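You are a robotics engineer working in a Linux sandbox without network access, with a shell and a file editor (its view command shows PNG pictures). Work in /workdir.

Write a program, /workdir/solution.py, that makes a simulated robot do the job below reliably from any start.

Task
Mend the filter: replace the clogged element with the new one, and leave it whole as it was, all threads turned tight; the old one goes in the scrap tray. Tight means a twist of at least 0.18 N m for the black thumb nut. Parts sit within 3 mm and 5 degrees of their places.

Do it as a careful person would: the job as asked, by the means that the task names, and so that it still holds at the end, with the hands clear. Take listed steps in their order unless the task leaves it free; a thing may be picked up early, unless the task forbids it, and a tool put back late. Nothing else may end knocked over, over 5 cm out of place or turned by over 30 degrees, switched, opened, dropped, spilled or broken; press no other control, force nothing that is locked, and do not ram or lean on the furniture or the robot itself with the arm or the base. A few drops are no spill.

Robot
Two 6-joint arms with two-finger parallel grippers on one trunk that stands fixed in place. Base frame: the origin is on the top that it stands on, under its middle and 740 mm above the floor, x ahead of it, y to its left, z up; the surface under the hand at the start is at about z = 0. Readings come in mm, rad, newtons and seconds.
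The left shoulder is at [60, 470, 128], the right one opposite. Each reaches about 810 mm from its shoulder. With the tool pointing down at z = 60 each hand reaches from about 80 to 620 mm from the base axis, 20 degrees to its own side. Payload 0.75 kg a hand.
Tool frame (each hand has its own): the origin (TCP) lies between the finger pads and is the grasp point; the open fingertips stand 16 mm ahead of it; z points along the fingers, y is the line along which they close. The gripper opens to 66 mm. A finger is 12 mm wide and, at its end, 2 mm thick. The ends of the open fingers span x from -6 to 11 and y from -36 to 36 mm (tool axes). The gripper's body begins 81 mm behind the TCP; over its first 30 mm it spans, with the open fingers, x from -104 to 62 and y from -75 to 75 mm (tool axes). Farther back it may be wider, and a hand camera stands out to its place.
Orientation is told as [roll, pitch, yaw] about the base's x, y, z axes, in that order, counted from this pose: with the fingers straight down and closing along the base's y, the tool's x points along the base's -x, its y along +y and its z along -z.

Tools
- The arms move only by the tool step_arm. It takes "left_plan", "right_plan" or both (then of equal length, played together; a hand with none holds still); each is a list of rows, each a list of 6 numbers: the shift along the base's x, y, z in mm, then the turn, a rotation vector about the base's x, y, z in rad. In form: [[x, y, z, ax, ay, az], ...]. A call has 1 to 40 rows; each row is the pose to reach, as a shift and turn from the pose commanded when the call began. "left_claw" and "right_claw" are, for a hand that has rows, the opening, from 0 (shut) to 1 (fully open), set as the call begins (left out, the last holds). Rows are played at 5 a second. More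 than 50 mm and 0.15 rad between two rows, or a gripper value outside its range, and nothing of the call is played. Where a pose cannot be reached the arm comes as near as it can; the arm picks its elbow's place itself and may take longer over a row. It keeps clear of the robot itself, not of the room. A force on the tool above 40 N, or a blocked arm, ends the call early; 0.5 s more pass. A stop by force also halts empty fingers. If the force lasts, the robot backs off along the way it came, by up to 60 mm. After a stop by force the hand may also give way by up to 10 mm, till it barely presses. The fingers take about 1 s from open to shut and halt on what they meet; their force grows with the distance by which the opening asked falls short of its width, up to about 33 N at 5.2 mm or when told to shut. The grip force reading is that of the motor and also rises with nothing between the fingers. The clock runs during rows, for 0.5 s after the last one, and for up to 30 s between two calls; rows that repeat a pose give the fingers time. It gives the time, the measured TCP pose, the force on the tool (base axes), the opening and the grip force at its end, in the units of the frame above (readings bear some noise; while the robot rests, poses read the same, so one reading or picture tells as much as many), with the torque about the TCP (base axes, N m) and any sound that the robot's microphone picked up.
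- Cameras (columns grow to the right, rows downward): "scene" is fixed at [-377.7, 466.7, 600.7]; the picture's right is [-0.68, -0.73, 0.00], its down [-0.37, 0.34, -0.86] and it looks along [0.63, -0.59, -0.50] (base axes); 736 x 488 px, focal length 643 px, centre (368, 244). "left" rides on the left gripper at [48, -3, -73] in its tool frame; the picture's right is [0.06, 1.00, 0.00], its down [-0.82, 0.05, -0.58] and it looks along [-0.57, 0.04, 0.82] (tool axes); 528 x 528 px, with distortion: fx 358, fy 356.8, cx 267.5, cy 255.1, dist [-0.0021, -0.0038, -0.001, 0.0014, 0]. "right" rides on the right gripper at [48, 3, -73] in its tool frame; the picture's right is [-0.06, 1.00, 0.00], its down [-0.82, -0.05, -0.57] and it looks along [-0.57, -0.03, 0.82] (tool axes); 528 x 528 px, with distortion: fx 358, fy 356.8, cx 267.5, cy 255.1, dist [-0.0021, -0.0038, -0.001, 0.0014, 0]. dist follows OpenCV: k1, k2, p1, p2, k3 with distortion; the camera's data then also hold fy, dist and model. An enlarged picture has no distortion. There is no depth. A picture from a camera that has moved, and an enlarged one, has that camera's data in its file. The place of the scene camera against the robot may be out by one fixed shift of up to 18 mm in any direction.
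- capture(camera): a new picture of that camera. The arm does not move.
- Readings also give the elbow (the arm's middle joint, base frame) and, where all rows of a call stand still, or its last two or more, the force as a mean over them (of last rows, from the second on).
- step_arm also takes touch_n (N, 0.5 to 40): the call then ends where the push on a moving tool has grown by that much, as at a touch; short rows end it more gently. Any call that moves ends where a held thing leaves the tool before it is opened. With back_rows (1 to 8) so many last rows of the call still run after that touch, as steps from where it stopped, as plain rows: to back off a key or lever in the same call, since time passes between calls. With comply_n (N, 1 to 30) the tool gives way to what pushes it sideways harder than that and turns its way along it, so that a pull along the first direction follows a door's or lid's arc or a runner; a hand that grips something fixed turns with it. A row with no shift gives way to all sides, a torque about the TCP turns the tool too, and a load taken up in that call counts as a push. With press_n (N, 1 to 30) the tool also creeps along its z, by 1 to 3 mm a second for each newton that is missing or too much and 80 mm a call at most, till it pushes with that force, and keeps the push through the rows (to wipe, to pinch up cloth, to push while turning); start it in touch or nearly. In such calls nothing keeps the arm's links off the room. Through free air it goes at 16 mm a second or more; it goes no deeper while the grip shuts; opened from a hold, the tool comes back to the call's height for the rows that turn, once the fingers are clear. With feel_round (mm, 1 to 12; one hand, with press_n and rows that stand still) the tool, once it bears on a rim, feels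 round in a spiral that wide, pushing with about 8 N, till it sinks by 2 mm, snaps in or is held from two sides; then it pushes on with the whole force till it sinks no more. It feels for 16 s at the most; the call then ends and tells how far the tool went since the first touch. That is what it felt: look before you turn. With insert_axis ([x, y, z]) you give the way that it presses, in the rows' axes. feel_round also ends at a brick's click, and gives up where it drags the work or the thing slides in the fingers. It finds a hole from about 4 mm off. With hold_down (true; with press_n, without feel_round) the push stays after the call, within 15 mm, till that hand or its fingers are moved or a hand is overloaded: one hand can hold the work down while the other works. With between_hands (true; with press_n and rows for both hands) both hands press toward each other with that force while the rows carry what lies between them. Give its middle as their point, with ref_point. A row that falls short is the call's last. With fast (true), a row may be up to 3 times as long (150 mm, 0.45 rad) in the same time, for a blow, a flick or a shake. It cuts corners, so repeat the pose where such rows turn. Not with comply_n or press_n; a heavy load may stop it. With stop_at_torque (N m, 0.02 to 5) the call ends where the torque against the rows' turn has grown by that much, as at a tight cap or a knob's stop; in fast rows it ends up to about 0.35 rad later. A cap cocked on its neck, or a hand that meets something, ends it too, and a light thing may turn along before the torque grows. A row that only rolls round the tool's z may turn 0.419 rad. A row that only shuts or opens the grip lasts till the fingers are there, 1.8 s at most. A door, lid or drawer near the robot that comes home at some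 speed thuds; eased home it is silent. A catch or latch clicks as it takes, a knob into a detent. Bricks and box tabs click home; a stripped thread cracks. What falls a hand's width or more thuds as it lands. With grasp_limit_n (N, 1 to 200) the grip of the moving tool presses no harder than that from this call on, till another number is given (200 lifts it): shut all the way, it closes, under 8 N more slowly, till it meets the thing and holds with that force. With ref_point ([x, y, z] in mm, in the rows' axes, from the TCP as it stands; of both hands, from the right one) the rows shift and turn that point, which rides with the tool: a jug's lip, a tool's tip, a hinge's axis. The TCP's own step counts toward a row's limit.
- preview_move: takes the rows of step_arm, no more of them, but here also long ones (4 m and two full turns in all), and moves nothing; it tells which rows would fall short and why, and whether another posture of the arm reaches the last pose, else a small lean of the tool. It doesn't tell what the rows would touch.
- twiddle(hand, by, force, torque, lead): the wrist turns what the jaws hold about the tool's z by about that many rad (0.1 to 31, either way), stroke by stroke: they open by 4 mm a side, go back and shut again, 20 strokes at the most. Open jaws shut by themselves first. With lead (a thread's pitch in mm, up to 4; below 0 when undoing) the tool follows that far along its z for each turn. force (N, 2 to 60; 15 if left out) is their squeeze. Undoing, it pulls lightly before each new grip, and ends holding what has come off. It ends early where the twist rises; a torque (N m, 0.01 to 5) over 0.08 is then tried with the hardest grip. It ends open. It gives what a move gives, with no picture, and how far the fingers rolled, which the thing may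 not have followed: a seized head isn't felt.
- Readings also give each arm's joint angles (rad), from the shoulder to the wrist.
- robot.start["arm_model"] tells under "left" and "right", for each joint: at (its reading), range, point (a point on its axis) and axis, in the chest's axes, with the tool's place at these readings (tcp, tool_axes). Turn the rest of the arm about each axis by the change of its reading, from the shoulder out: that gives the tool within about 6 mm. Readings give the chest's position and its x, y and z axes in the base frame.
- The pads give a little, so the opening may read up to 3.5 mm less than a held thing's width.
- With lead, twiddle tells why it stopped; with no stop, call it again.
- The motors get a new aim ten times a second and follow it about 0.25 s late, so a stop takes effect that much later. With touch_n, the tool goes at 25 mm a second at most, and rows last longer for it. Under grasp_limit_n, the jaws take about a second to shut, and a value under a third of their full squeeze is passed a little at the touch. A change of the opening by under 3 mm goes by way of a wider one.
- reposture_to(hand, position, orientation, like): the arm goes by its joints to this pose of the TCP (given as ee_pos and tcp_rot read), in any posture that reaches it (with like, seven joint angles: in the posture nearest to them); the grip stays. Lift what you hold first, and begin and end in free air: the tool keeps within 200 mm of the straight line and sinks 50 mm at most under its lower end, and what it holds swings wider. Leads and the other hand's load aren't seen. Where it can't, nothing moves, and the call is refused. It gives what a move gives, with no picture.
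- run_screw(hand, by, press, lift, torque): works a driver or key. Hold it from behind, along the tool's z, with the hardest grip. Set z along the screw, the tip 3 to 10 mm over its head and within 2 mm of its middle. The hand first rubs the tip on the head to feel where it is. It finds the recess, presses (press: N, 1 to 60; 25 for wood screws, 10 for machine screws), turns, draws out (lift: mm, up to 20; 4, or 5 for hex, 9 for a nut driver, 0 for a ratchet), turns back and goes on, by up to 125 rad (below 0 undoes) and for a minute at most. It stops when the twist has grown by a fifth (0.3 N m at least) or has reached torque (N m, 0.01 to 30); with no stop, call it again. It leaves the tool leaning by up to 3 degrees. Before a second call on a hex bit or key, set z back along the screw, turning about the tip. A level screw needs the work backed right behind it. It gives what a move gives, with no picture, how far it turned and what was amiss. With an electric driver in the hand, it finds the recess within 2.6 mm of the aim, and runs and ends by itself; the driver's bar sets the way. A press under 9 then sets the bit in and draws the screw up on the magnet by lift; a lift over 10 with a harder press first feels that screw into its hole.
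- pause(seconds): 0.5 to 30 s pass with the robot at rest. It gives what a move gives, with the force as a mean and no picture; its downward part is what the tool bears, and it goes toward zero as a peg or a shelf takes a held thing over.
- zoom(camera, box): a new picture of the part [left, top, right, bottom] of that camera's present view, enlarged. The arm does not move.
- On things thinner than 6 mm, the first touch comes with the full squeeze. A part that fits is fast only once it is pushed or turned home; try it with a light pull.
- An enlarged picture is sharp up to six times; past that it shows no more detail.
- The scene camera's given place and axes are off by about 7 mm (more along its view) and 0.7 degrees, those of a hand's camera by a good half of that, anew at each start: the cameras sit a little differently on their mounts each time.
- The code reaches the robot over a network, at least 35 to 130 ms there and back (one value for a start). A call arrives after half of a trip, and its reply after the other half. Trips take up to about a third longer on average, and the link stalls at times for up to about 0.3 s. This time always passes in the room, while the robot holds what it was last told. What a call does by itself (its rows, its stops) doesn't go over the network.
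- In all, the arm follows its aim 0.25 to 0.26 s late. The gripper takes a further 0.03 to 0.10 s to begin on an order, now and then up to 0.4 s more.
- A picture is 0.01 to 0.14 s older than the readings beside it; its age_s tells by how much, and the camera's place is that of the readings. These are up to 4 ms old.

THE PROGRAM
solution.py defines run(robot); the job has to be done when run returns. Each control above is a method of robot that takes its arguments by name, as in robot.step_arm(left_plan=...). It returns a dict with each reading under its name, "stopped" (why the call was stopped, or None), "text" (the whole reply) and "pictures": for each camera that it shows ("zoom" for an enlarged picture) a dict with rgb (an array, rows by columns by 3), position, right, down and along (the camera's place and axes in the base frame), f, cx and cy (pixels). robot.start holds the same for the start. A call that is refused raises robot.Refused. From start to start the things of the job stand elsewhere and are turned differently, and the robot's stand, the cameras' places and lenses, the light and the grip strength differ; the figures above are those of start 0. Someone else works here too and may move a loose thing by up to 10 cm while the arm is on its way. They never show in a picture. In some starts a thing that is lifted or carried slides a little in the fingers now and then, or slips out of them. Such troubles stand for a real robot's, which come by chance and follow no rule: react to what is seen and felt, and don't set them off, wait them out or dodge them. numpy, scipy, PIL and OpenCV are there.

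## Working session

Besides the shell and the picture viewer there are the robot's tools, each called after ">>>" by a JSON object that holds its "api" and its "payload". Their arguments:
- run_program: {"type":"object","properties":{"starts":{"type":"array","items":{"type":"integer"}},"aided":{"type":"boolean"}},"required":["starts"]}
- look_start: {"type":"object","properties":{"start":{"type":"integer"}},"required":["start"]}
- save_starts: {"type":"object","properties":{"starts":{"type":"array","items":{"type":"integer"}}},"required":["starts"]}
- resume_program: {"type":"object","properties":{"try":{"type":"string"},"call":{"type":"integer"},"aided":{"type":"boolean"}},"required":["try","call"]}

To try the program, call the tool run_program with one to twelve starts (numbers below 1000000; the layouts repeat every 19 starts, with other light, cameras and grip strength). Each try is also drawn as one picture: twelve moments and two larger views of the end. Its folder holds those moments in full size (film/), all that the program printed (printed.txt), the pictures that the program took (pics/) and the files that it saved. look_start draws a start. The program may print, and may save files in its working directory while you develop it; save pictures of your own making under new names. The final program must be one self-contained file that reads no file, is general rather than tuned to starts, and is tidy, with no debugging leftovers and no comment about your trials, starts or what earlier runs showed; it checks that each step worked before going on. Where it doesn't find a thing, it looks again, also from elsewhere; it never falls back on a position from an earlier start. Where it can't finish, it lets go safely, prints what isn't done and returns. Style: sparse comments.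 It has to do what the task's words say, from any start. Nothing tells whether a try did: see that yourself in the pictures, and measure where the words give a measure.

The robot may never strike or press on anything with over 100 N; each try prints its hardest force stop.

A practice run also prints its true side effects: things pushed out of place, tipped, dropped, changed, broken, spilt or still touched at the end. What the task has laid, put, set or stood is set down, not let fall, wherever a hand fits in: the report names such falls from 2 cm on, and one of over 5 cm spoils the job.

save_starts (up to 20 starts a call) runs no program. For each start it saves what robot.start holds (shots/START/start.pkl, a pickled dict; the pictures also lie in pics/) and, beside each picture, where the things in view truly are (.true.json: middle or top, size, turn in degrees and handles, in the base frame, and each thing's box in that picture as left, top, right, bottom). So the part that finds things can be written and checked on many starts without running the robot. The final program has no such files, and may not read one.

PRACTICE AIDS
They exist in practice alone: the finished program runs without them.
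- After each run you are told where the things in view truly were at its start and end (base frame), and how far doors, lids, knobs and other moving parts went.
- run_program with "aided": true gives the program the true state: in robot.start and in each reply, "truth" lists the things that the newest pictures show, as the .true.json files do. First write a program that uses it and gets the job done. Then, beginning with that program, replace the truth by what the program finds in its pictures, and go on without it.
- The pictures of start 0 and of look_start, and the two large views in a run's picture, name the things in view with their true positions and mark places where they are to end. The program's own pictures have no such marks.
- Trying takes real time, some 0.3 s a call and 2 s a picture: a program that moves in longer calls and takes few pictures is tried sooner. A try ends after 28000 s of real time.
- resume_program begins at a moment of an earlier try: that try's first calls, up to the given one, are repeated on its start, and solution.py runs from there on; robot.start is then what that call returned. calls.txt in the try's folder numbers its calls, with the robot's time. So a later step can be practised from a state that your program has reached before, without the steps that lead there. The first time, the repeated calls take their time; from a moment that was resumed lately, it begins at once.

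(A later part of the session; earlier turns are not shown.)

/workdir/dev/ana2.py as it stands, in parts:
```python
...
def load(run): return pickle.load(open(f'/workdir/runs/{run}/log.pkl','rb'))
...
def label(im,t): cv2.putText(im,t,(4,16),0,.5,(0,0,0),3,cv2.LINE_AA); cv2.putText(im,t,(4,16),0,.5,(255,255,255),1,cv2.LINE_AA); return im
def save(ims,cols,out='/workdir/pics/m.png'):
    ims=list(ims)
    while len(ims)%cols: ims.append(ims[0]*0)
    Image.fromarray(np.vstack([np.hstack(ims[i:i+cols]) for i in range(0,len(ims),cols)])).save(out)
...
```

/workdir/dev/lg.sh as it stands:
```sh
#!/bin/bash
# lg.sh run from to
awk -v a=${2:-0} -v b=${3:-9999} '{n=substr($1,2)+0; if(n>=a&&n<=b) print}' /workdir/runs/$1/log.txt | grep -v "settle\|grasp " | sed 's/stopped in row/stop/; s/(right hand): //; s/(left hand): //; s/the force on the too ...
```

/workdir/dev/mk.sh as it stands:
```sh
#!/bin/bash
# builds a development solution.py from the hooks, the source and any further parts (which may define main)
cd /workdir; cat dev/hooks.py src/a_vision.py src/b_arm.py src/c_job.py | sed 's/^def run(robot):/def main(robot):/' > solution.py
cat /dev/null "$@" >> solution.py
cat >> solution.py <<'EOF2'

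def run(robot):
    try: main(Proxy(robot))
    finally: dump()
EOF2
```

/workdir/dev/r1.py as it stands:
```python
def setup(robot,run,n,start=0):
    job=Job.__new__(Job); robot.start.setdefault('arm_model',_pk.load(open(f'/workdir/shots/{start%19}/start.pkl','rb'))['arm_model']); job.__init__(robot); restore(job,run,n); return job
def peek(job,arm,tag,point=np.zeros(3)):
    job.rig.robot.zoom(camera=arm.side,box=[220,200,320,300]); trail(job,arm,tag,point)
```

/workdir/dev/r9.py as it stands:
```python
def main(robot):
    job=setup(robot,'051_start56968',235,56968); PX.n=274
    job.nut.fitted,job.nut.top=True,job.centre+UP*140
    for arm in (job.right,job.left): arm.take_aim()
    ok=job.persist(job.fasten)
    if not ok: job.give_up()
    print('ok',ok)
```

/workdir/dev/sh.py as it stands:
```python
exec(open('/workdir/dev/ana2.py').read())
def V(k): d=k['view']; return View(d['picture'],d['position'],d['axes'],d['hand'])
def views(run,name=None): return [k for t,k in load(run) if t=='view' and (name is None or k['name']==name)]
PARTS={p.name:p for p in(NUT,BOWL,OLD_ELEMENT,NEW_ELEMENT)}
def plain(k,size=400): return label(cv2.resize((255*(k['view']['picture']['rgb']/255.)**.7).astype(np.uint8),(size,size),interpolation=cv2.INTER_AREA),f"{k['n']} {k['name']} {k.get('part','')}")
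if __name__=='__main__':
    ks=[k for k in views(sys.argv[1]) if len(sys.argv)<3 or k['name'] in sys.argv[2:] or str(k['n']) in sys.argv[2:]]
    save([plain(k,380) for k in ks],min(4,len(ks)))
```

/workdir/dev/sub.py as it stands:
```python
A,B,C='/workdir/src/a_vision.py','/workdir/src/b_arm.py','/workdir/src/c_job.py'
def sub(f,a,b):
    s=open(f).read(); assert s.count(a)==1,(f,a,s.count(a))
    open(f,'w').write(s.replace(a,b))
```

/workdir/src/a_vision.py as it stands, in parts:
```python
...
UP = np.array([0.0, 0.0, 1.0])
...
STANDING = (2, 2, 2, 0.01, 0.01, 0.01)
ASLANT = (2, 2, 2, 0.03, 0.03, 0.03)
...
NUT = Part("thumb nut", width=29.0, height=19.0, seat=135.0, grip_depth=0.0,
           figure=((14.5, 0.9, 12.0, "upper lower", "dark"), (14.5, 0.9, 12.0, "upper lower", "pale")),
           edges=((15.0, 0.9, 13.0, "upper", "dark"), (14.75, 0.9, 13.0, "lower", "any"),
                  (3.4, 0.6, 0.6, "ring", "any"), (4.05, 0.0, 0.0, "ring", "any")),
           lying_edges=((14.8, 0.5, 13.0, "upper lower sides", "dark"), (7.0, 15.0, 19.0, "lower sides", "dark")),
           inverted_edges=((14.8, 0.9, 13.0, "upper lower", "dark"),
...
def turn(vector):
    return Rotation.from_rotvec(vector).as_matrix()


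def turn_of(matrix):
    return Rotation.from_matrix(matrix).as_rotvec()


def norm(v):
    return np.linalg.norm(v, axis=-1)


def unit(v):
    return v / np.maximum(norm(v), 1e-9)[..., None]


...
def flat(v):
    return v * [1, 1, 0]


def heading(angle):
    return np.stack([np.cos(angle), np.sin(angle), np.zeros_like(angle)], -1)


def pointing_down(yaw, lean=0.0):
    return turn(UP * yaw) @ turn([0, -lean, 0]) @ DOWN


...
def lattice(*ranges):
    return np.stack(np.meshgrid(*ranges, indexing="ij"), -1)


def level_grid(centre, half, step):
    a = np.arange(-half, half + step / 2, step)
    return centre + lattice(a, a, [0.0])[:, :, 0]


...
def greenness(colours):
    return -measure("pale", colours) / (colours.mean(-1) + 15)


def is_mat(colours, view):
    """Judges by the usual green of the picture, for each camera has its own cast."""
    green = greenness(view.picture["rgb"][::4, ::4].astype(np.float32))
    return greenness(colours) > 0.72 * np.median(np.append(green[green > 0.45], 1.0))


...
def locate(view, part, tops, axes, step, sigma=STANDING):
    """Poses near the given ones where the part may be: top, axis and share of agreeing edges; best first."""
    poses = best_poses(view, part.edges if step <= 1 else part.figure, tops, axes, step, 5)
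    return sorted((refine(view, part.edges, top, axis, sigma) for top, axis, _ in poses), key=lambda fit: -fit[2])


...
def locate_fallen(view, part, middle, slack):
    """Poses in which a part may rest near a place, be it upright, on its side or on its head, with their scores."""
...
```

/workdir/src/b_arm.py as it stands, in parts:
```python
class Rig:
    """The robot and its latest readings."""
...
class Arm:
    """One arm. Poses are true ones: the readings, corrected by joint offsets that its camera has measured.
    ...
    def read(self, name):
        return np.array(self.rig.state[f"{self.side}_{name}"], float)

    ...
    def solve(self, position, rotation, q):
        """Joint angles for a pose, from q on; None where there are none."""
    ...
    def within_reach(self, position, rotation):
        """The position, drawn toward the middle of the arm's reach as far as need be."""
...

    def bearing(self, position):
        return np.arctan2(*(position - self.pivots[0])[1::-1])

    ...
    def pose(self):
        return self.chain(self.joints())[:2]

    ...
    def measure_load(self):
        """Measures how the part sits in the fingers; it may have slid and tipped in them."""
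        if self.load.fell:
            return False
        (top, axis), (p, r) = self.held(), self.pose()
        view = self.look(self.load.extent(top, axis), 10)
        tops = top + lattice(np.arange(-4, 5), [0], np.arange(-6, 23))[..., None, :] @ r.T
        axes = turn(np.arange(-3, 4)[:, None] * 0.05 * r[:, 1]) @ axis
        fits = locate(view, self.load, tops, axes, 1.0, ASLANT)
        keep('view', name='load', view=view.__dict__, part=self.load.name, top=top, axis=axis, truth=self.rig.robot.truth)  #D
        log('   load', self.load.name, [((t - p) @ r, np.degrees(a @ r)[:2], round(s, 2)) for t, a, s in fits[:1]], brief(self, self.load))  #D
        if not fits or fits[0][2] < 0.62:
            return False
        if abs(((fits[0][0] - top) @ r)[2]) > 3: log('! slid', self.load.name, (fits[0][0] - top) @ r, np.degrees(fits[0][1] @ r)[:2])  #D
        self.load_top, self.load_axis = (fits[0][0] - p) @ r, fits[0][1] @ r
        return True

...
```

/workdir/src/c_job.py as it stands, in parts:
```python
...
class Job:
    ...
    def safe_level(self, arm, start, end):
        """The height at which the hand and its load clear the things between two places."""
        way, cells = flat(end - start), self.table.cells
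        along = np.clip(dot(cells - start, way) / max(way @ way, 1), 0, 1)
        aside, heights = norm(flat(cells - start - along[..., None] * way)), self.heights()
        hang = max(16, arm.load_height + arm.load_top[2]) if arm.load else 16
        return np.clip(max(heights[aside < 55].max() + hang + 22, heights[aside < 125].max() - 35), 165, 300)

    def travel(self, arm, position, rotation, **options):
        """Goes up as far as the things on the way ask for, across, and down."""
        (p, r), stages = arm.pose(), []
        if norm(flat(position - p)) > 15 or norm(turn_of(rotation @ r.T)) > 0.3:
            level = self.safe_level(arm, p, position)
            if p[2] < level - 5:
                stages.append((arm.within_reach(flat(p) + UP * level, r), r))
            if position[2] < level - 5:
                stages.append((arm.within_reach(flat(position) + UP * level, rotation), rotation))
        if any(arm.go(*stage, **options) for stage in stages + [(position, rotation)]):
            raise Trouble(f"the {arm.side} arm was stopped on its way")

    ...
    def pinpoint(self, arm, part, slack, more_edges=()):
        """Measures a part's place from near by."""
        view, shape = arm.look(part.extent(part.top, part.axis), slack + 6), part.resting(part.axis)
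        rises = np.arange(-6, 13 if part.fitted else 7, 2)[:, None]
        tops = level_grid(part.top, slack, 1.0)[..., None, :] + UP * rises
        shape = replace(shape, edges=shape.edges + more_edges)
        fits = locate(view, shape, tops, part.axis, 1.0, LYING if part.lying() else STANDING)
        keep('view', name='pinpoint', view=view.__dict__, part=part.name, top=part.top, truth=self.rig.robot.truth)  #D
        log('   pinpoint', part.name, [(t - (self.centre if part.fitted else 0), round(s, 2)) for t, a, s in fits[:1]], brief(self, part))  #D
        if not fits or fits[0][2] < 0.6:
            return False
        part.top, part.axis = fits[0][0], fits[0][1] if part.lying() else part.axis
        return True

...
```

View /workdir/pics/m.png

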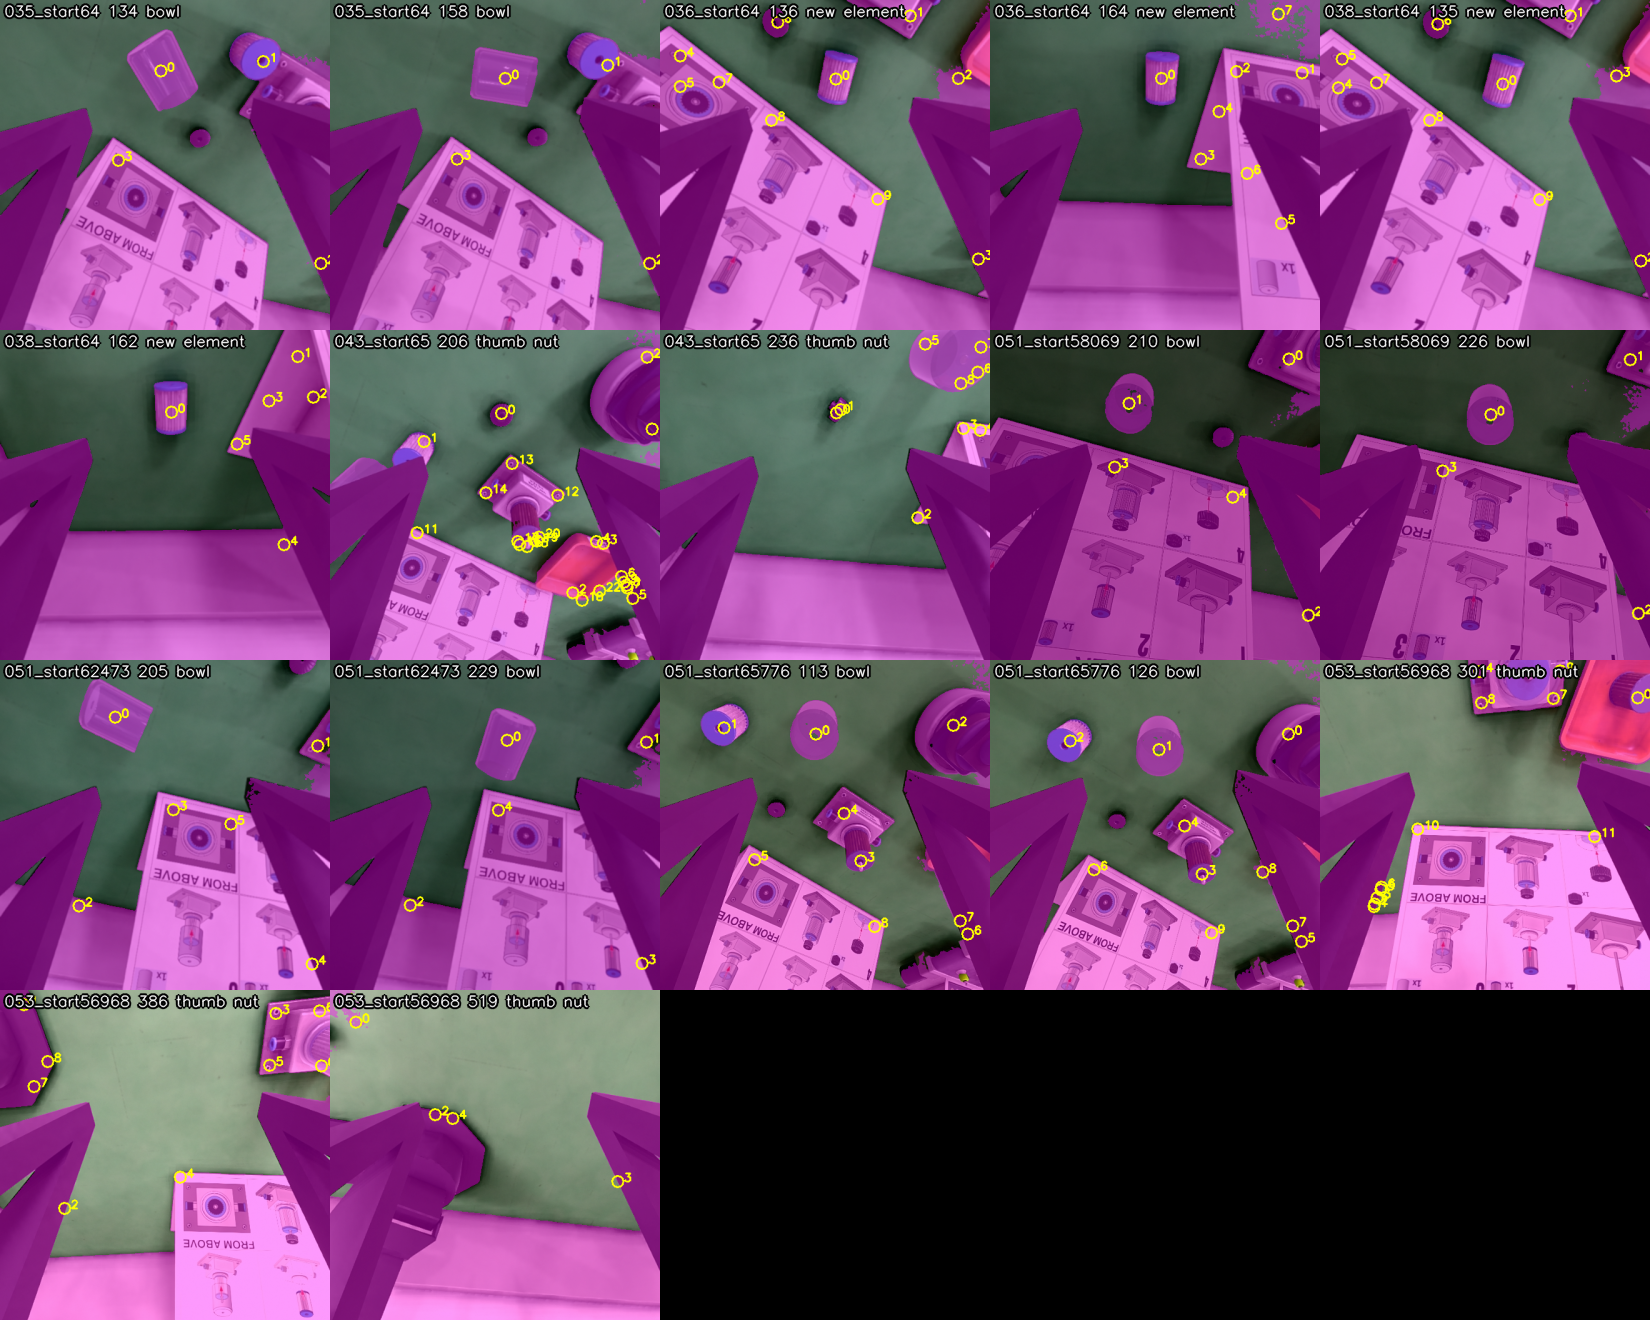

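```bash
cd /workdir && cat > dev/t95.py <<'E'
exec(open('/workdir/dev/sh.py').read().split("if __name__")[0])
import glob,os,types
def log(*a): pass
# bowl greenness against the mat's, in look-down pictures with a standing or lying bowl
for run,n,px in [('035_start64',134,(161,70)),('035_start64',158,(175,78)),('051_start58069',210,(140,72)),('051_start62473',205,(116,56)),('051_start62473',229,(177,82)),('051_start65776',113,(155,72))]:
    k=[k for t,k in load(run) if t=='look' and k['n']==n][0]; im=k['view']['picture']['rgb']
    g0=greenness(im[::4,::4].astype(np.float32)); m=np.median(g0[g0>.45])
    g=greenness(cv2.GaussianBlur(im.astype(np.float32),(0,0),1.0)); x,y=(np.array(px)*1.6).astype(int)
    print(run,n,m.round(2),(np.percentile(g[y-24:y+24,x-24:x+24],[10,50,90])/m).round(2))
old={}; exec(open('/workdir/old/src_052/a_vision.py').read(),old)
rows=[]
for d in sorted(glob.glob('/workdir/runs/05[01]_start*'))[::2]:
    for t,k in load(os.path.basename(d)):
        if t=='view' and k['name'] in('pinpoint','load'):
            part=PARTS[k['part']]; dv=k['view']; v=V(k); vo=old['View'](dv['picture'],dv['position'],dv['axes'],dv['hand'])
            if k['name']=='load':
                r=v.hand[1]; tops=k['top']+lattice(np.arange(-4,5),[0],np.arange(-6,8))[...,None,:]@r.T; ax=k['axis']; sg=ASLANT
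            else: tops,ax,sg=level_grid(k['top'],2,1.),UP,STANDING
            if k['name']=='pinpoint': tops=level_grid(k['top'],6,1.)
            a=locate(v,part,tops,ax,1.,sg); b=old['locate'](vo,part,tops,ax,1.,sg)
            if a and b and max(a[0][2],b[0][2])>.6: rows.append((k['name'],k['part'],norm(flat(a[0][0]-b[0][0])),abs(a[0][0]-b[0][0])[2],a[0][2],b[0][2]))
for key in sorted({r[:2] for r in rows}):
    x=np.array([r[2:] for r in rows if r[:2]==key]); print(key,len(x),'xy max',x[:,0].max().round(2),'z max',x[:,1].max().round(2),'share new',np.percentile(x[:,2],[0,50]).round(2),'old',np.percentile(x[:,3],[0,50]).round(2))
E
time python3 dev/t95.py
```

```text
035_start64 134 1.12 [0.19 0.26 0.31]
035_start64 158 1.14 [0.19 0.27 0.34]
051_start58069 210 1.4 [0.28 0.64 0.71]
051_start62473 205 1.26 [0.2  0.27 0.32]
051_start62473 229 1.27 [0.25 0.3  0.33]
051_start65776 113 1.15 [0.3  0.65 0.7 ]
('load', 'bowl') 25 xy max 1.17 z max 7.01 share new [0.48 0.78] old [0.7  0.79]
('load', 'clogged element') 11 xy max 0.04 z max 0.04 share new [0.89 0.97] old [0.89 0.98]
('load', 'new element') 13 xy max 0.02 z max 0.03 share new [0.94 0.95] old [0.94 0.95]
('load', 'thumb nut') 24 xy max 0.29 z max 0.45 share new [0.84 0.87] old [0.79 0.83]
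('pinpoint', 'bowl') 71 xy max 0.02 z max 0.01 share new [0.65 0.78] old [0.65 0.78]
('pinpoint', 'clogged element') 36 xy max 0.0 z max 0.0 share new [0.78 0.87] old [0.78 0.87]
('pinpoint', 'new element') 36 xy max 0.0 z max 0.0 share new [0.83 0.91] old [0.83 0.91]
('pinpoint', 'thumb nut') 53 xy max 0.0 z max 0.0 share new [0.62 0.76] old [0.62 0.76]
real	4m23.853s
user	2m51.626s
sys	1m31.276s
```

```bash
cd /workdir && sed -i 's/> 0.72 \* np.median/> 0.76 * np.median/' src/a_vision.py && cat > dev/t96.py <<'E'
exec(open('/workdir/dev/sh.py').read().split("if __name__")[0])
import glob,os,types
def log(*a): pass
old={}; exec(open('/workdir/old/src_052/a_vision.py').read(),old)
for d in sorted(glob.glob('/workdir/runs/05[01]_start*')):
    for t,k in load(os.path.basename(d)):
        if t=='view' and k['name']=='load' and k['part']=='bowl':
            part=PARTS[k['part']]; dv=k['view']; v=V(k); vo=old['View'](dv['picture'],dv['position'],dv['axes'],dv['hand'])
            r=v.hand[1]; tops=k['top']+lattice(np.arange(-4,5),[0],np.arange(-6,23))[...,None,:]@r.T; ax=turn(np.arange(-3,4)[:,None]*.05*r[:,1])@k['axis']; sg=ASLANT
            a=locate(v,part,tops,ax,1.,sg); b=old['locate'](vo,part,tops,ax,1.,sg)
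            print(os.path.basename(d),k['n'],(a[0][0]-b[0][0]).round(2),round(a[0][2],2),round(b[0][2],2),flush=True)
E
export OMP_NUM_THREADS=1 OPENBLAS_NUM_THREADS=1; time python3 dev/t96.py
```

```text
050_start44857 116 [0. 0. 0.] 0.85 0.86
050_start44857 212 [ 0.01 -0.01  0.  ] 0.75 0.76
050_start44857 219 [-0.   -0.01  0.  ] 0.77 0.77
050_start45958 113 [-0.03 -0.01  0.06] 0.87 0.87
050_start45958 206 [-0.05 -0.04  0.11] 0.79 0.77
050_start47059 116 [-0.01  0.    0.01] 0.84 0.85
050_start47059 210 [-0.03 -0.02  0.08] 0.74 0.77
050_start48160 104 [-0.   -0.    0.01] 0.84 0.85
050_start48160 190 [-0.01 -0.02  0.01] 0.77 0.78
050_start49261 119 [-0.  0.  0.] 0.9 0.9
050_start49261 208 [-0.03  0.01  0.04] 0.79 0.8
050_start50362 116 [-0.02  0.    0.05] 0.82 0.83
050_start50362 214 [-0.   -0.02  0.02] 0.78 0.79
050_start51463 107 [-0. -0. -0.] 0.81 0.81
050_start51463 205 [-0.03 -0.02  0.04] 0.68 0.7
050_start52564 113 [-0.01 -0.01  0.02] 0.83 0.83
050_start52564 211 [-0.01 -0.02  0.03] 0.78 0.79
050_start52564 225 [0.05 0.03 0.03] 0.79 0.8
050_start53665 117 [-0.02 -0.02  0.03] 0.86 0.86
050_start53665 210 [-0.   -0.02  0.01] 0.77 0.78
050_start54766 114 [-0.02 -0.    0.03] 0.87 0.85
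050_start54766 211 [-0.04 -0.    0.08] 0.82 0.84
050_start55867 112 [-0.  0.  0.] 0.87 0.87
050_start55867 195 [-0.02  0.01  0.02] 0.82 0.83
050_start56968 138 [-0.02  0.   -0.03] 0.68 0.69
050_start56968 230 [ 0.  0. -0.] 0.7 0.7
051_start56968 113 [0.   0.   0.01] 0.73 0.74
051_start56968 217 [-0.02  0.    0.03] 0.74 0.75
051_start58069 111 [-0.01  0.    0.02] 0.84 0.84
051_start58069 250 [-0.01  0.    0.02] 0.86 0.86
051_start59170 118 [-0.09 -0.05  0.11] 0.78 0.77
051_start59170 214 [-0.   -0.01 -0.03] 0.7 0.71
051_start60271 112 [ 0.   -0.02 -0.01] 0.77 0.79
051_start60271 213 [-0.03  0.    0.06] 0.82 0.82
051_start61372 109 [-0.04  0.02  0.13] 0.85 0.85
051_start61372 208 [-0.01 -0.    0.02] 0.82 0.84
051_start62473 110 [-0.02  0.    0.03] 0.86 0.87
051_start62473 270 [-0.01 -0.01  0.02] 0.82 0.82
051_start63574 108 [-0.01 -0.02  0.07] 0.73 0.76
051_start63574 209 [-0.03  0.01  0.09] 0.68 0.71
051_start63574 220 [-0.03 -0.    0.03] 0.79 0.8
051_start64675 107 [ 0.01 -0.01  0.  ] 0.81 0.81
051_start64675 203 [-0.02  0.    0.06] 0.68 0.72
051_start65776 204 [ 0.06 -0.01  0.01] 0.78 0.8
051_start66877 116 [ 0.   -0.   -0.01] 0.8 0.81
051_start66877 216 [-0.02 -0.02  0.03] 0.79 0.79
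051_start67978 113 [-0.   -0.01 -0.01] 0.8 0.8
051_start67978 212 [-0.01 -0.    0.  ] 0.78 0.79
051_start69079 109 [ 0.03 -0.01 -0.09] 0.78 0.78
051_start69079 202 [-0.01 -0.02  0.02] 0.8 0.8
real	0m59.756s
user	0m41.413s
sys	0m18.029s
```

```bash
cd /workdir && python3 - <<'E'
exec(open('/workdir/dev/sub.py').read())
sub(B, 'if not fits or fits[0][2] < 0.62:', 'if not fits or fits[0][2] < 0.6:')
sub(C, '''        """Goes up as far as the things on the way ask for, across, and down."""
        (p, r), stages = arm.pose(), []
        if norm(flat(position - p)) > 15 or norm(turn_of(rotation @ r.T)) > 0.3:
            level = self.safe_level(arm, p, position)
            if p[2] < level - 5:
                stages.append((arm.within_reach(flat(p) + UP * level, r), r))
''', '''        """Goes up as far as the things on the way ask for, across, and down; round its own shoulder, it keeps off."""
        (p, r), stages = arm.pose(), []
        if norm(flat(position - p)) > 15 or norm(turn_of(rotation @ r.T)) > 0.3:
            detour = arm.detour(p, position)
            level = max(self.safe_level(arm, *leg) for leg in zip([p] + detour, detour + [position]))
            if p[2] < level - 5:
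                stages.append((arm.within_reach(flat(p) + UP * level, r), r))
            stages += [(arm.within_reach(place + UP * max(level, p[2]), r), r) for place in detour]
''')
sub(B, '''    def bearing(self, position):
''', '''    def detour(self, start, end):
        """Places to go by, so that the arm does not fold so far that its elbow swings out to the side wall."""
        shoulder, way = flat(self.pivots[0]), flat(end - start)
        nearest = flat(start) + way * np.clip((shoulder - start) @ way / max(way @ way, 1), 0, 1) - shoulder
        cuts_in = norm(nearest) < min(210, *(norm(flat(place - shoulder)) - 15 for place in (start, end)))
        return [shoulder + 270 * unit(nearest)] if cuts_in else []

    def bearing(self, position):
''')
E
cat > dev/t97.py <<'E'
exec(open('/workdir/dev/ana2.py').read())
exec(open("/workdir/src/b_arm.py").read()); exec(open("/workdir/src/c_job.py").read())
def log(*a): pass
class R: start=pickle.load(open('/workdir/shots/0/start.pkl','rb'))
arm=Arm(Rig(R),'right')
def outward(q):
    s,u=turn(arm.axes[:2]*(q-arm.zero)[:2,None]); return (s@u@(arm.pivots[2]-arm.pivots[1]))[1]*np.sign(arm.pivots[0,1])
print('outward at contact',[outward(np.array(q)).round() for q in([.67,-.79,2.4,0,1.5,0],[.76,-.71,2.36,0,1.5,0])])
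for z in (170,285):
  print('z',z,'bearing 0..2.4')
  for rad in (120,150,180,210,240,270,300):
    row=[]
    for b in np.arange(0,2.5,.3):
        q=arm.solve(flat(arm.pivots[0])+rad*heading(b)+UP*z,pointing_down(b),arm.zero)
        row.append('  --' if q is None else '%4d'%outward(q))
    print(rad,*row)
E
python3 dev/t97.py
```

```text
outward at contact [np.float64(106.0), np.float64(104.0)]
z 170 bearing 0..2.4
120    0   53  101  140  167  179  175  155  121
150    0   44   84  116  138  148  144  128  100
180    0   34   66   91  109  116  114  101   79
210    0   25   48   66   79   85   83   73   57
240    0   15   30   42   50   53   52   46   36
270    0    6   13   18   21   23   22   20   15
300    0   -2   -3   -5   -6   -6   -6   -6   -4
z 285 bearing 0..2.4
120    0   48   92  127  152  162  159  141  110
150    0   40   77  108  128  137  134  119   93
180    0   32   62   87  103  110  108   95   75
210    0   24   47   65   77   83   81   71   56
240    0   16   30   42   50   54   53   47   36
270    0    7   14   19   23   25   24   21   17
300    0   -1   -2   -3   -4   -4   -4   -3   -3
```

```bash
cd /workdir && sed -i 's/^    for arm in (job.right,job.left): arm.take_aim()/    job.table.state[job.table.state<0]=0\n&/' dev/r9.py && cat dev/r9.py && git status 2>/dev/null | head -1; sed -i '/job.table.state\[job.table.state<0\]=0/d' dev/r9.py; dev/mk.sh dev/r1.py dev/r9.py; python3 -m py_compile solution.py
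```

```text
def main(robot):
    job=setup(robot,'051_start56968',235,56968); PX.n=274
    job.nut.fitted,job.nut.top=True,job.centre+UP*140
    job.table.state[job.table.state<0]=0
    for arm in (job.right,job.left): arm.take_aim()
    ok=job.persist(job.fasten)
    if not ok: job.give_up()
    print('ok',ok)
```

>>> {"api": "resume_program", "payload": {"try": "051_start56968", "call": 274}}

```text
start 56968: the program ran to its end; ended at 1383 s after 411 calls; force stops 0; side effects: none; picture: runs/054_start56968/film.png
truly, at the start (base frame, mm): element middle [70.0, -129.0, 28.0], turned -120.0 degrees; clear filter bowl middle [105.0, -10.0, 80.0], turned -90.0 degrees; black thumb nut middle [105.0, -10.0, 126.0], turned -90.0 degrees; clogged element middle [105.0, -10.0, 79.0], turned -90.0 degrees; scrap tray top [137.0, 131.0, 4.0], turned -107.0 degrees; filter leaflet middle [458.0, -15.0, 133.0], turned -98.0 degrees; scrap tray middle [137.0, 131.0, 18.0], turned -107.0 degrees
truly, at the end (base frame, mm): element middle [106.0, -11.0, 79.0], turned -60.0 degrees; clear filter bowl middle [105.0, -11.0, 80.0], turned -93.0 degrees; black thumb nut middle [105.0, -10.0, 125.0], turned -32.0 degrees; clogged element middle [139.0, 132.0, 32.0], turned -120.0 degrees; scrap tray top [137.0, 131.0, 4.0], turned -107.0 degrees; small yellow-capped cup middle [311.0, 560.0, 79.0], turned 169.0 degrees; medium yellow-capped cup middle [283.0, 625.0, 84.0], turned 95.0 degrees; scrap tray middle [137.0, 131.0, 18.0], turned -107.0 degrees; filter leaflet middle [492.0, -20.0, 133.0], turned -90.0 degrees
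.0] 0.16 0.12 
[380] !  make out thumb nut [148.2 4.3 24.1] [9.3 -3.7 -0.1] 0.14 0.11 
[385] !  make out thumb nut [489.6 -220.8 14.4] [3.4 9.4 -0.2] 0.04 0.03 
[391] !  make out thumb nut   
[394] !  make out thumb nut   
[398] !  make out thumb nut   
[406] !  make out thumb nut   
[409] !  make out thumb nut [-105.4 -273.0 17.8] [0.1 0.1 -10.0] 0.46 0.42 
[425] ! trouble the thumb nut slipped out of the fingers
Looking again: the thumb nut slipped out of the fingers.
[434] !  make out thumb nut [190.2 42.9 14.4] [9.0 -4.3 -0.2] 0.03 0.02 
[437] !  make out thumb nut [105.7 43.2 11.2] [-0.3 10.0 -0.4] 0.30 0.17 
[440] !  make out thumb nut [385.3 -127.0 13.0] [-8.7 5.0 0.1] 0.04 0.04 
[443] !  make out thumb nut [107.6 -37.8 9.8] [4.2 9.1 -0.2] 0.22 0.21 
[446] !  make out thumb nut [98.5 -37.8 8.8] [9.6 2.9 0.2] 0.20 0.16 
[451] !  make out thumb nut   
[454] !  make out thumb nut   
[457] !  make out thumb nut [101.4 -37.2 3.5] [9.8 1.7 0.6] 0.30 0.23 
[460] !  make out thumb nut   
[463] !  make out thumb nut [102.7 44.7 -6.7] [-0.1 -10.0 -0.3] 0.37 0.19 
[466] !  make out thumb nut [136.4 54.9 15.2] [-0.0 0.1 -10.0] 0.14 0.12 
[469] !  make out thumb nut [395.3 -190.6 25.5] [8.6 5.1 -0.4] 0.12 0.08 
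[477] !  make out thumb nut   
[480] !  make out thumb nut [46.5 -16.6 17.5] [0.6 -10.0 0.1] 0.29 0.15 
[485] !  make out thumb nut   
[488] !  make out thumb nut [394.6 -41.7 33.6] [-0.5 10.0 -0.3] 0.18 0.13 
[493] !  make out thumb nut [552.7 -231.1 20.0] [-5.3 -8.5 0.3] 0.06 0.04 
[498] !  make out thumb nut   
[501] !  make out thumb nut [29.2 -29.5 18.9] [-0.2 0.1 -10.0] 0.15 0.14 
[504] !  make out thumb nut [36.4 -54.8 14.4] [-9.9 -1.3 0.6] 0.07 0.03 
[507] !  make out thumb nut [416.4 -90.4 10.2] [9.9 1.2 0.1] 0.17 0.13 
[510] !  make out thumb nut [420.7 -191.0 6.7] [10.0 0.6 0.2] 0.11 0.07 
[513] !  make out thumb nut [439.5 -190.4 23.8] [-9.8 -1.8 0.7] 0.39 0.35 
[516] !  make out thumb nut   
[521] !  make out thumb nut [493.5 -235.5 14.1] [-0.3 9.9 1.1] 0.06 0.03 
[524] !  make out thumb nut [415.4 -195.2 23.4] [8.3 5.6 -0.5] 0.11 0.06 
[530] !  make out thumb nut   
[533] !  make out thumb nut   
[540] !  make out thumb nut   
[543] !  make out thumb nut   
[546] !  make out thumb nut   
[548] ! searching thumb nut 
[555] !  make out thumb nut [330.6 24.3 13.5] [0.0 -0.3 -10.0] 0.55 0.53 
[581] !  make out thumb nut [189.2 -117.0 18.6] [8.0 5.9 0.0] 0.74 0.41 
[611] !  make out thumb nut [177.8 -110.7 14.4] [0.2 0.0 10.0] 0.55 0.45 
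ok True
```

```bash
cd /workdir && dev/lg.sh 054_start56968 405 432 | grep -v spot; echo ...; dev/lg.sh 054_start56968 545 650 | grep -v "spot\|lumps\|gripped\|turned"; grep ">>" runs/054_start56968/log.txt | grep -v "None $" | grep -v "None \[\]" | cut -c1-200 | head -20
```

```text
[406] ! make out thumb nut 
[409] ! make out thumb nut [-105.4 -273.0 17.8] [0.1 0.1 -10.0] 0.46 0.42 
[409] rotation [-177.6 34.4] 22.00
[413] pinpoint thumb nut [-96.9 -264.3 11.8] 0.66 
[417] pinpoint thumb nut [-99.1 -262.2 7.0] 0.55 
[420] rotation [47.4 34.4] 0.00
[424] >> step_arm {} -> stop 4 the held thing left the tool; the commanded pose is now the meas heard: thud
[425] ! trouble the thumb nut slipped out of the fingers
[431] lumps [75.0 -55.0 14.5] 0.32 [90.0 65.0 14.5] 0.41 [130.0 -55.0 14.5] 0.37 [210.0 60.0 14.5] 0.58 [225.0 105.0 14.5] 0.48 [265.0 230.0 14.5] 0.33 [275.0 255.0 14.5]
...
[546] ! make out thumb nut 
[548] ! searching thumb nut 
[550] spy thumb nut [328.6 32.4 16.9] 0.77 0.77 0.00 
[552] spy thumb nut [331.4 24.6 15.6] 0.67 0.64 0.00 
[555] ! make out thumb nut [330.6 24.3 13.5] [0.0 -0.3 -10.0] 0.55 0.53 
[555] rotation [-102.6 -34.4] 2.00
[559] pinpoint thumb nut [336.0 29.1 3.0] 0.78 
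[563] pinpoint thumb nut [336.4 30.7 -2.4] 0.70 
[566] rotation [32.4 55.2] 4.00
[571] >> step_arm {'touch_n': 8} -> stop 9 touch
[572] down [0.3 0.5 3.7] 
[581] ! make out thumb nut [189.2 -117.0 18.6] [8.0 5.9 0.0] 0.74 0.41 
[581] rotation [36.5 -34.4] 0.00
[584] pinpoint thumb nut [201.2 -114.3 19.8] 0.81 
[589] pinpoint thumb nut [200.9 -113.5 18.0] 0.73 
[592] rotation [107.4 55.7] 0.00
[598] >> step_arm {'touch_n': 8} -> stop 5 touch
[600] >> step_arm {'touch_n': 8} -> stop 5 touch
[601] down [-2.6 0.6 11.1] 
[611] ! make out thumb nut [177.8 -110.7 14.4] [0.2 0.0 10.0] 0.55 0.45 
[611] rotation [-27.6 -0.0] 0.00
[614] pinpoint thumb nut [180.3 -110.3 20.2] 0.79 
[618] pinpoint thumb nut [180.4 -109.8 19.2] 0.82 
[624] load thumb nut [0.6 -0.1 -0.9] [-0.6 0.2] 0.85 
[625] filter 4 [-0.3 -0.9 0.1] [-0.1 0.0 -0.2] 0.05
[629] aimed [0.2 -0.0 127.6] tilt [0.3 -0.7] q5 -2.59 F [-0.9 -2.1 2.5] 0.08 0.03 -0.03 28.6 t 1253.90
[630] >> step_arm {'touch_n': 10} -> stop 7 touch
[631] touched 123.7 [-0.2 0.6 141.8] tilt [0.0 -0.3] q5 -2.58 F [-0.2 -6.5 -2.9] 0.26 0.02 0.00 28.5 t 1256.60
[634] pulled [0.3 0.7 140.4] tilt [0.1 -0.2] q5 2.60 F [-0.4 -0.8 -18.0] 0.35 0.00 0.02 28.5 t 1261.80
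[424] >> step_arm {} -> stopped in row 4 (right hand): the held thing left the tool; the commanded pose is now the meas heard: thud
[571] >> step_arm {'touch_n': 8} -> stopped in row 9 (right hand): the force on the tool changed by as much as was asked; the comma 
[598] >> step_arm {'touch_n': 8} -> stopped in row 5 (right hand): the force on the tool changed by as much as was asked; the comma 
[600] >> step_arm {'touch_n': 8} -> stopped in row 5 (right hand): the force on the tool changed by as much as was asked; the comma 
[630] >> step_arm {'touch_n': 10} -> stopped in row 7 (right hand): the force on the tool changed by as much as was asked; the comma 
[673] >> step_arm {'stop_at_torque': 0.12} -> stopped in row 12 (right hand): the torque grew by the amount asked; the commanded pose is now  
```

View /workdir/runs/054_start56968/film.png

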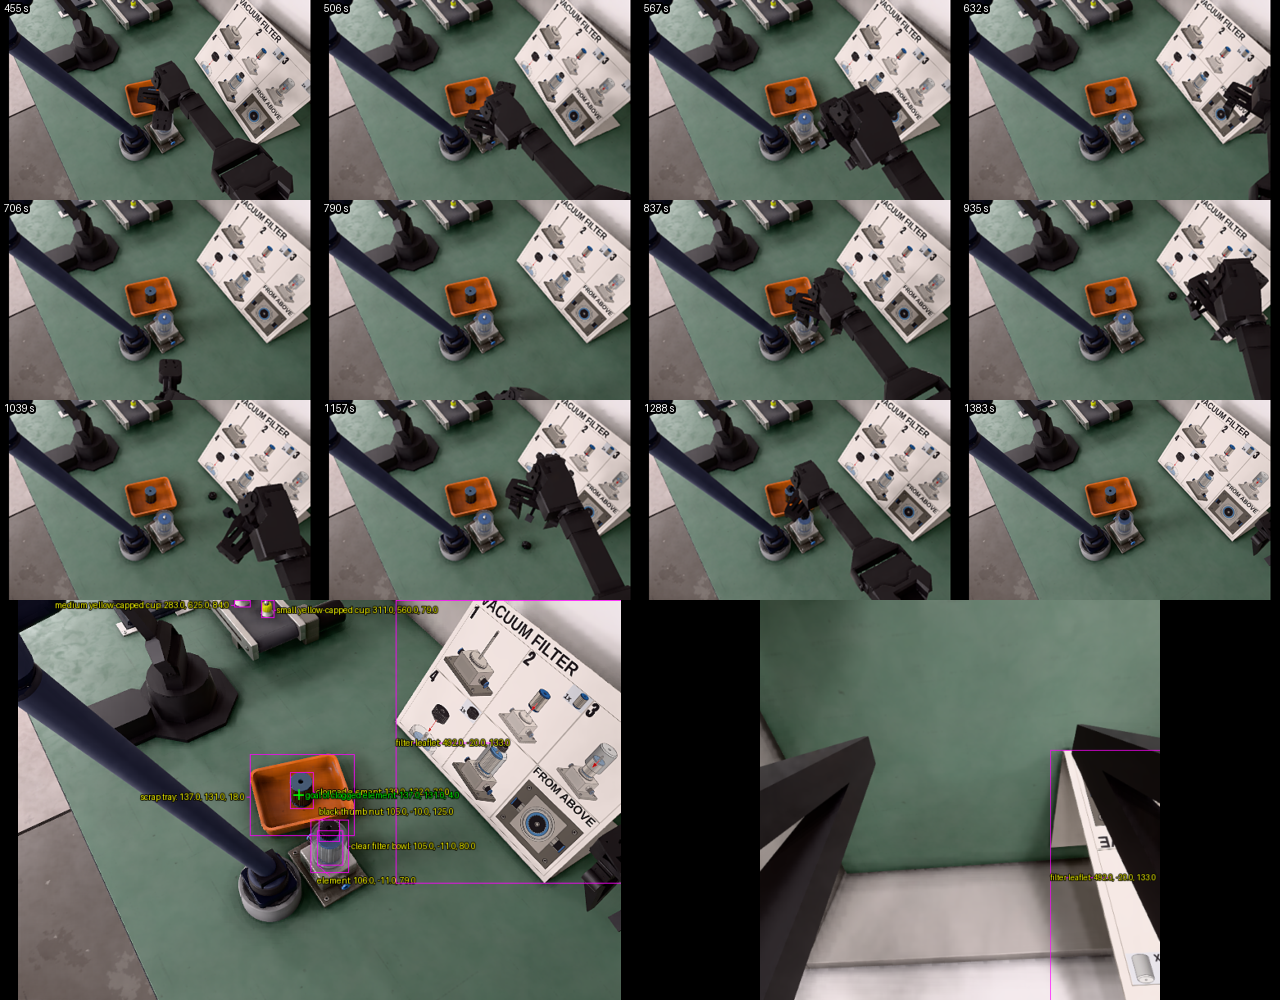

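```bash
cd /workdir && grep -c "slipped" runs/037*/log.txt runs/04[6-9]*/log.txt runs/05[01]*/log.txt | grep -v ":0"; grep -h "slipped\|! slid" runs/037*/log.txt runs/04[6-9]*/log.txt runs/05[01]*/log.txt | cut -c1-70 | awk '{$1="";print}' | sed 's/\[.*//' | sort | uniq -c; cat > dev/t98.py <<'E'
exec(open('/workdir/dev/sh.py').read().split("if __name__")[0])
ims=[]
for run,ns in [('054_start56968',[409,413,555,559,563,611,614,618]),('052_start56968',[316,327,344,347]),('043_start65',range(1000)),('042_start65',range(1000))]:
    for k in views(run):
        if k['n'] in ns and k.get('part')=='thumb nut' and (len(ns)<20 or k['name']=='fallen' and locate_fallen(V(k),NUT,k['middle'],k['slack'])[:1] and locate_fallen(V(k),NUT,k['middle'],k['slack'])[0][2]>.42):
            im=k['view']['picture']['rgb']; ims.append(label(cv2.resize((255*(im/255.)**.55).astype(np.uint8),(300,300),interpolation=cv2.INTER_AREA),f"{run[:3]} {k['n']} {k['name']}"))
save(ims[:18],6)
E
OMP_NUM_THREADS=1 python3 dev/t98.py
```

```text
runs/051_start58069/log.txt:1
runs/051_start62473/log.txt:1
runs/051_start65776/log.txt:1
     14  ! slid bowl 
      1  ! slid clogged element 
      1  ! slid new element 
      3  ! slid thumb nut 
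      3  ! trouble the bowl slipped out of the fingers
```

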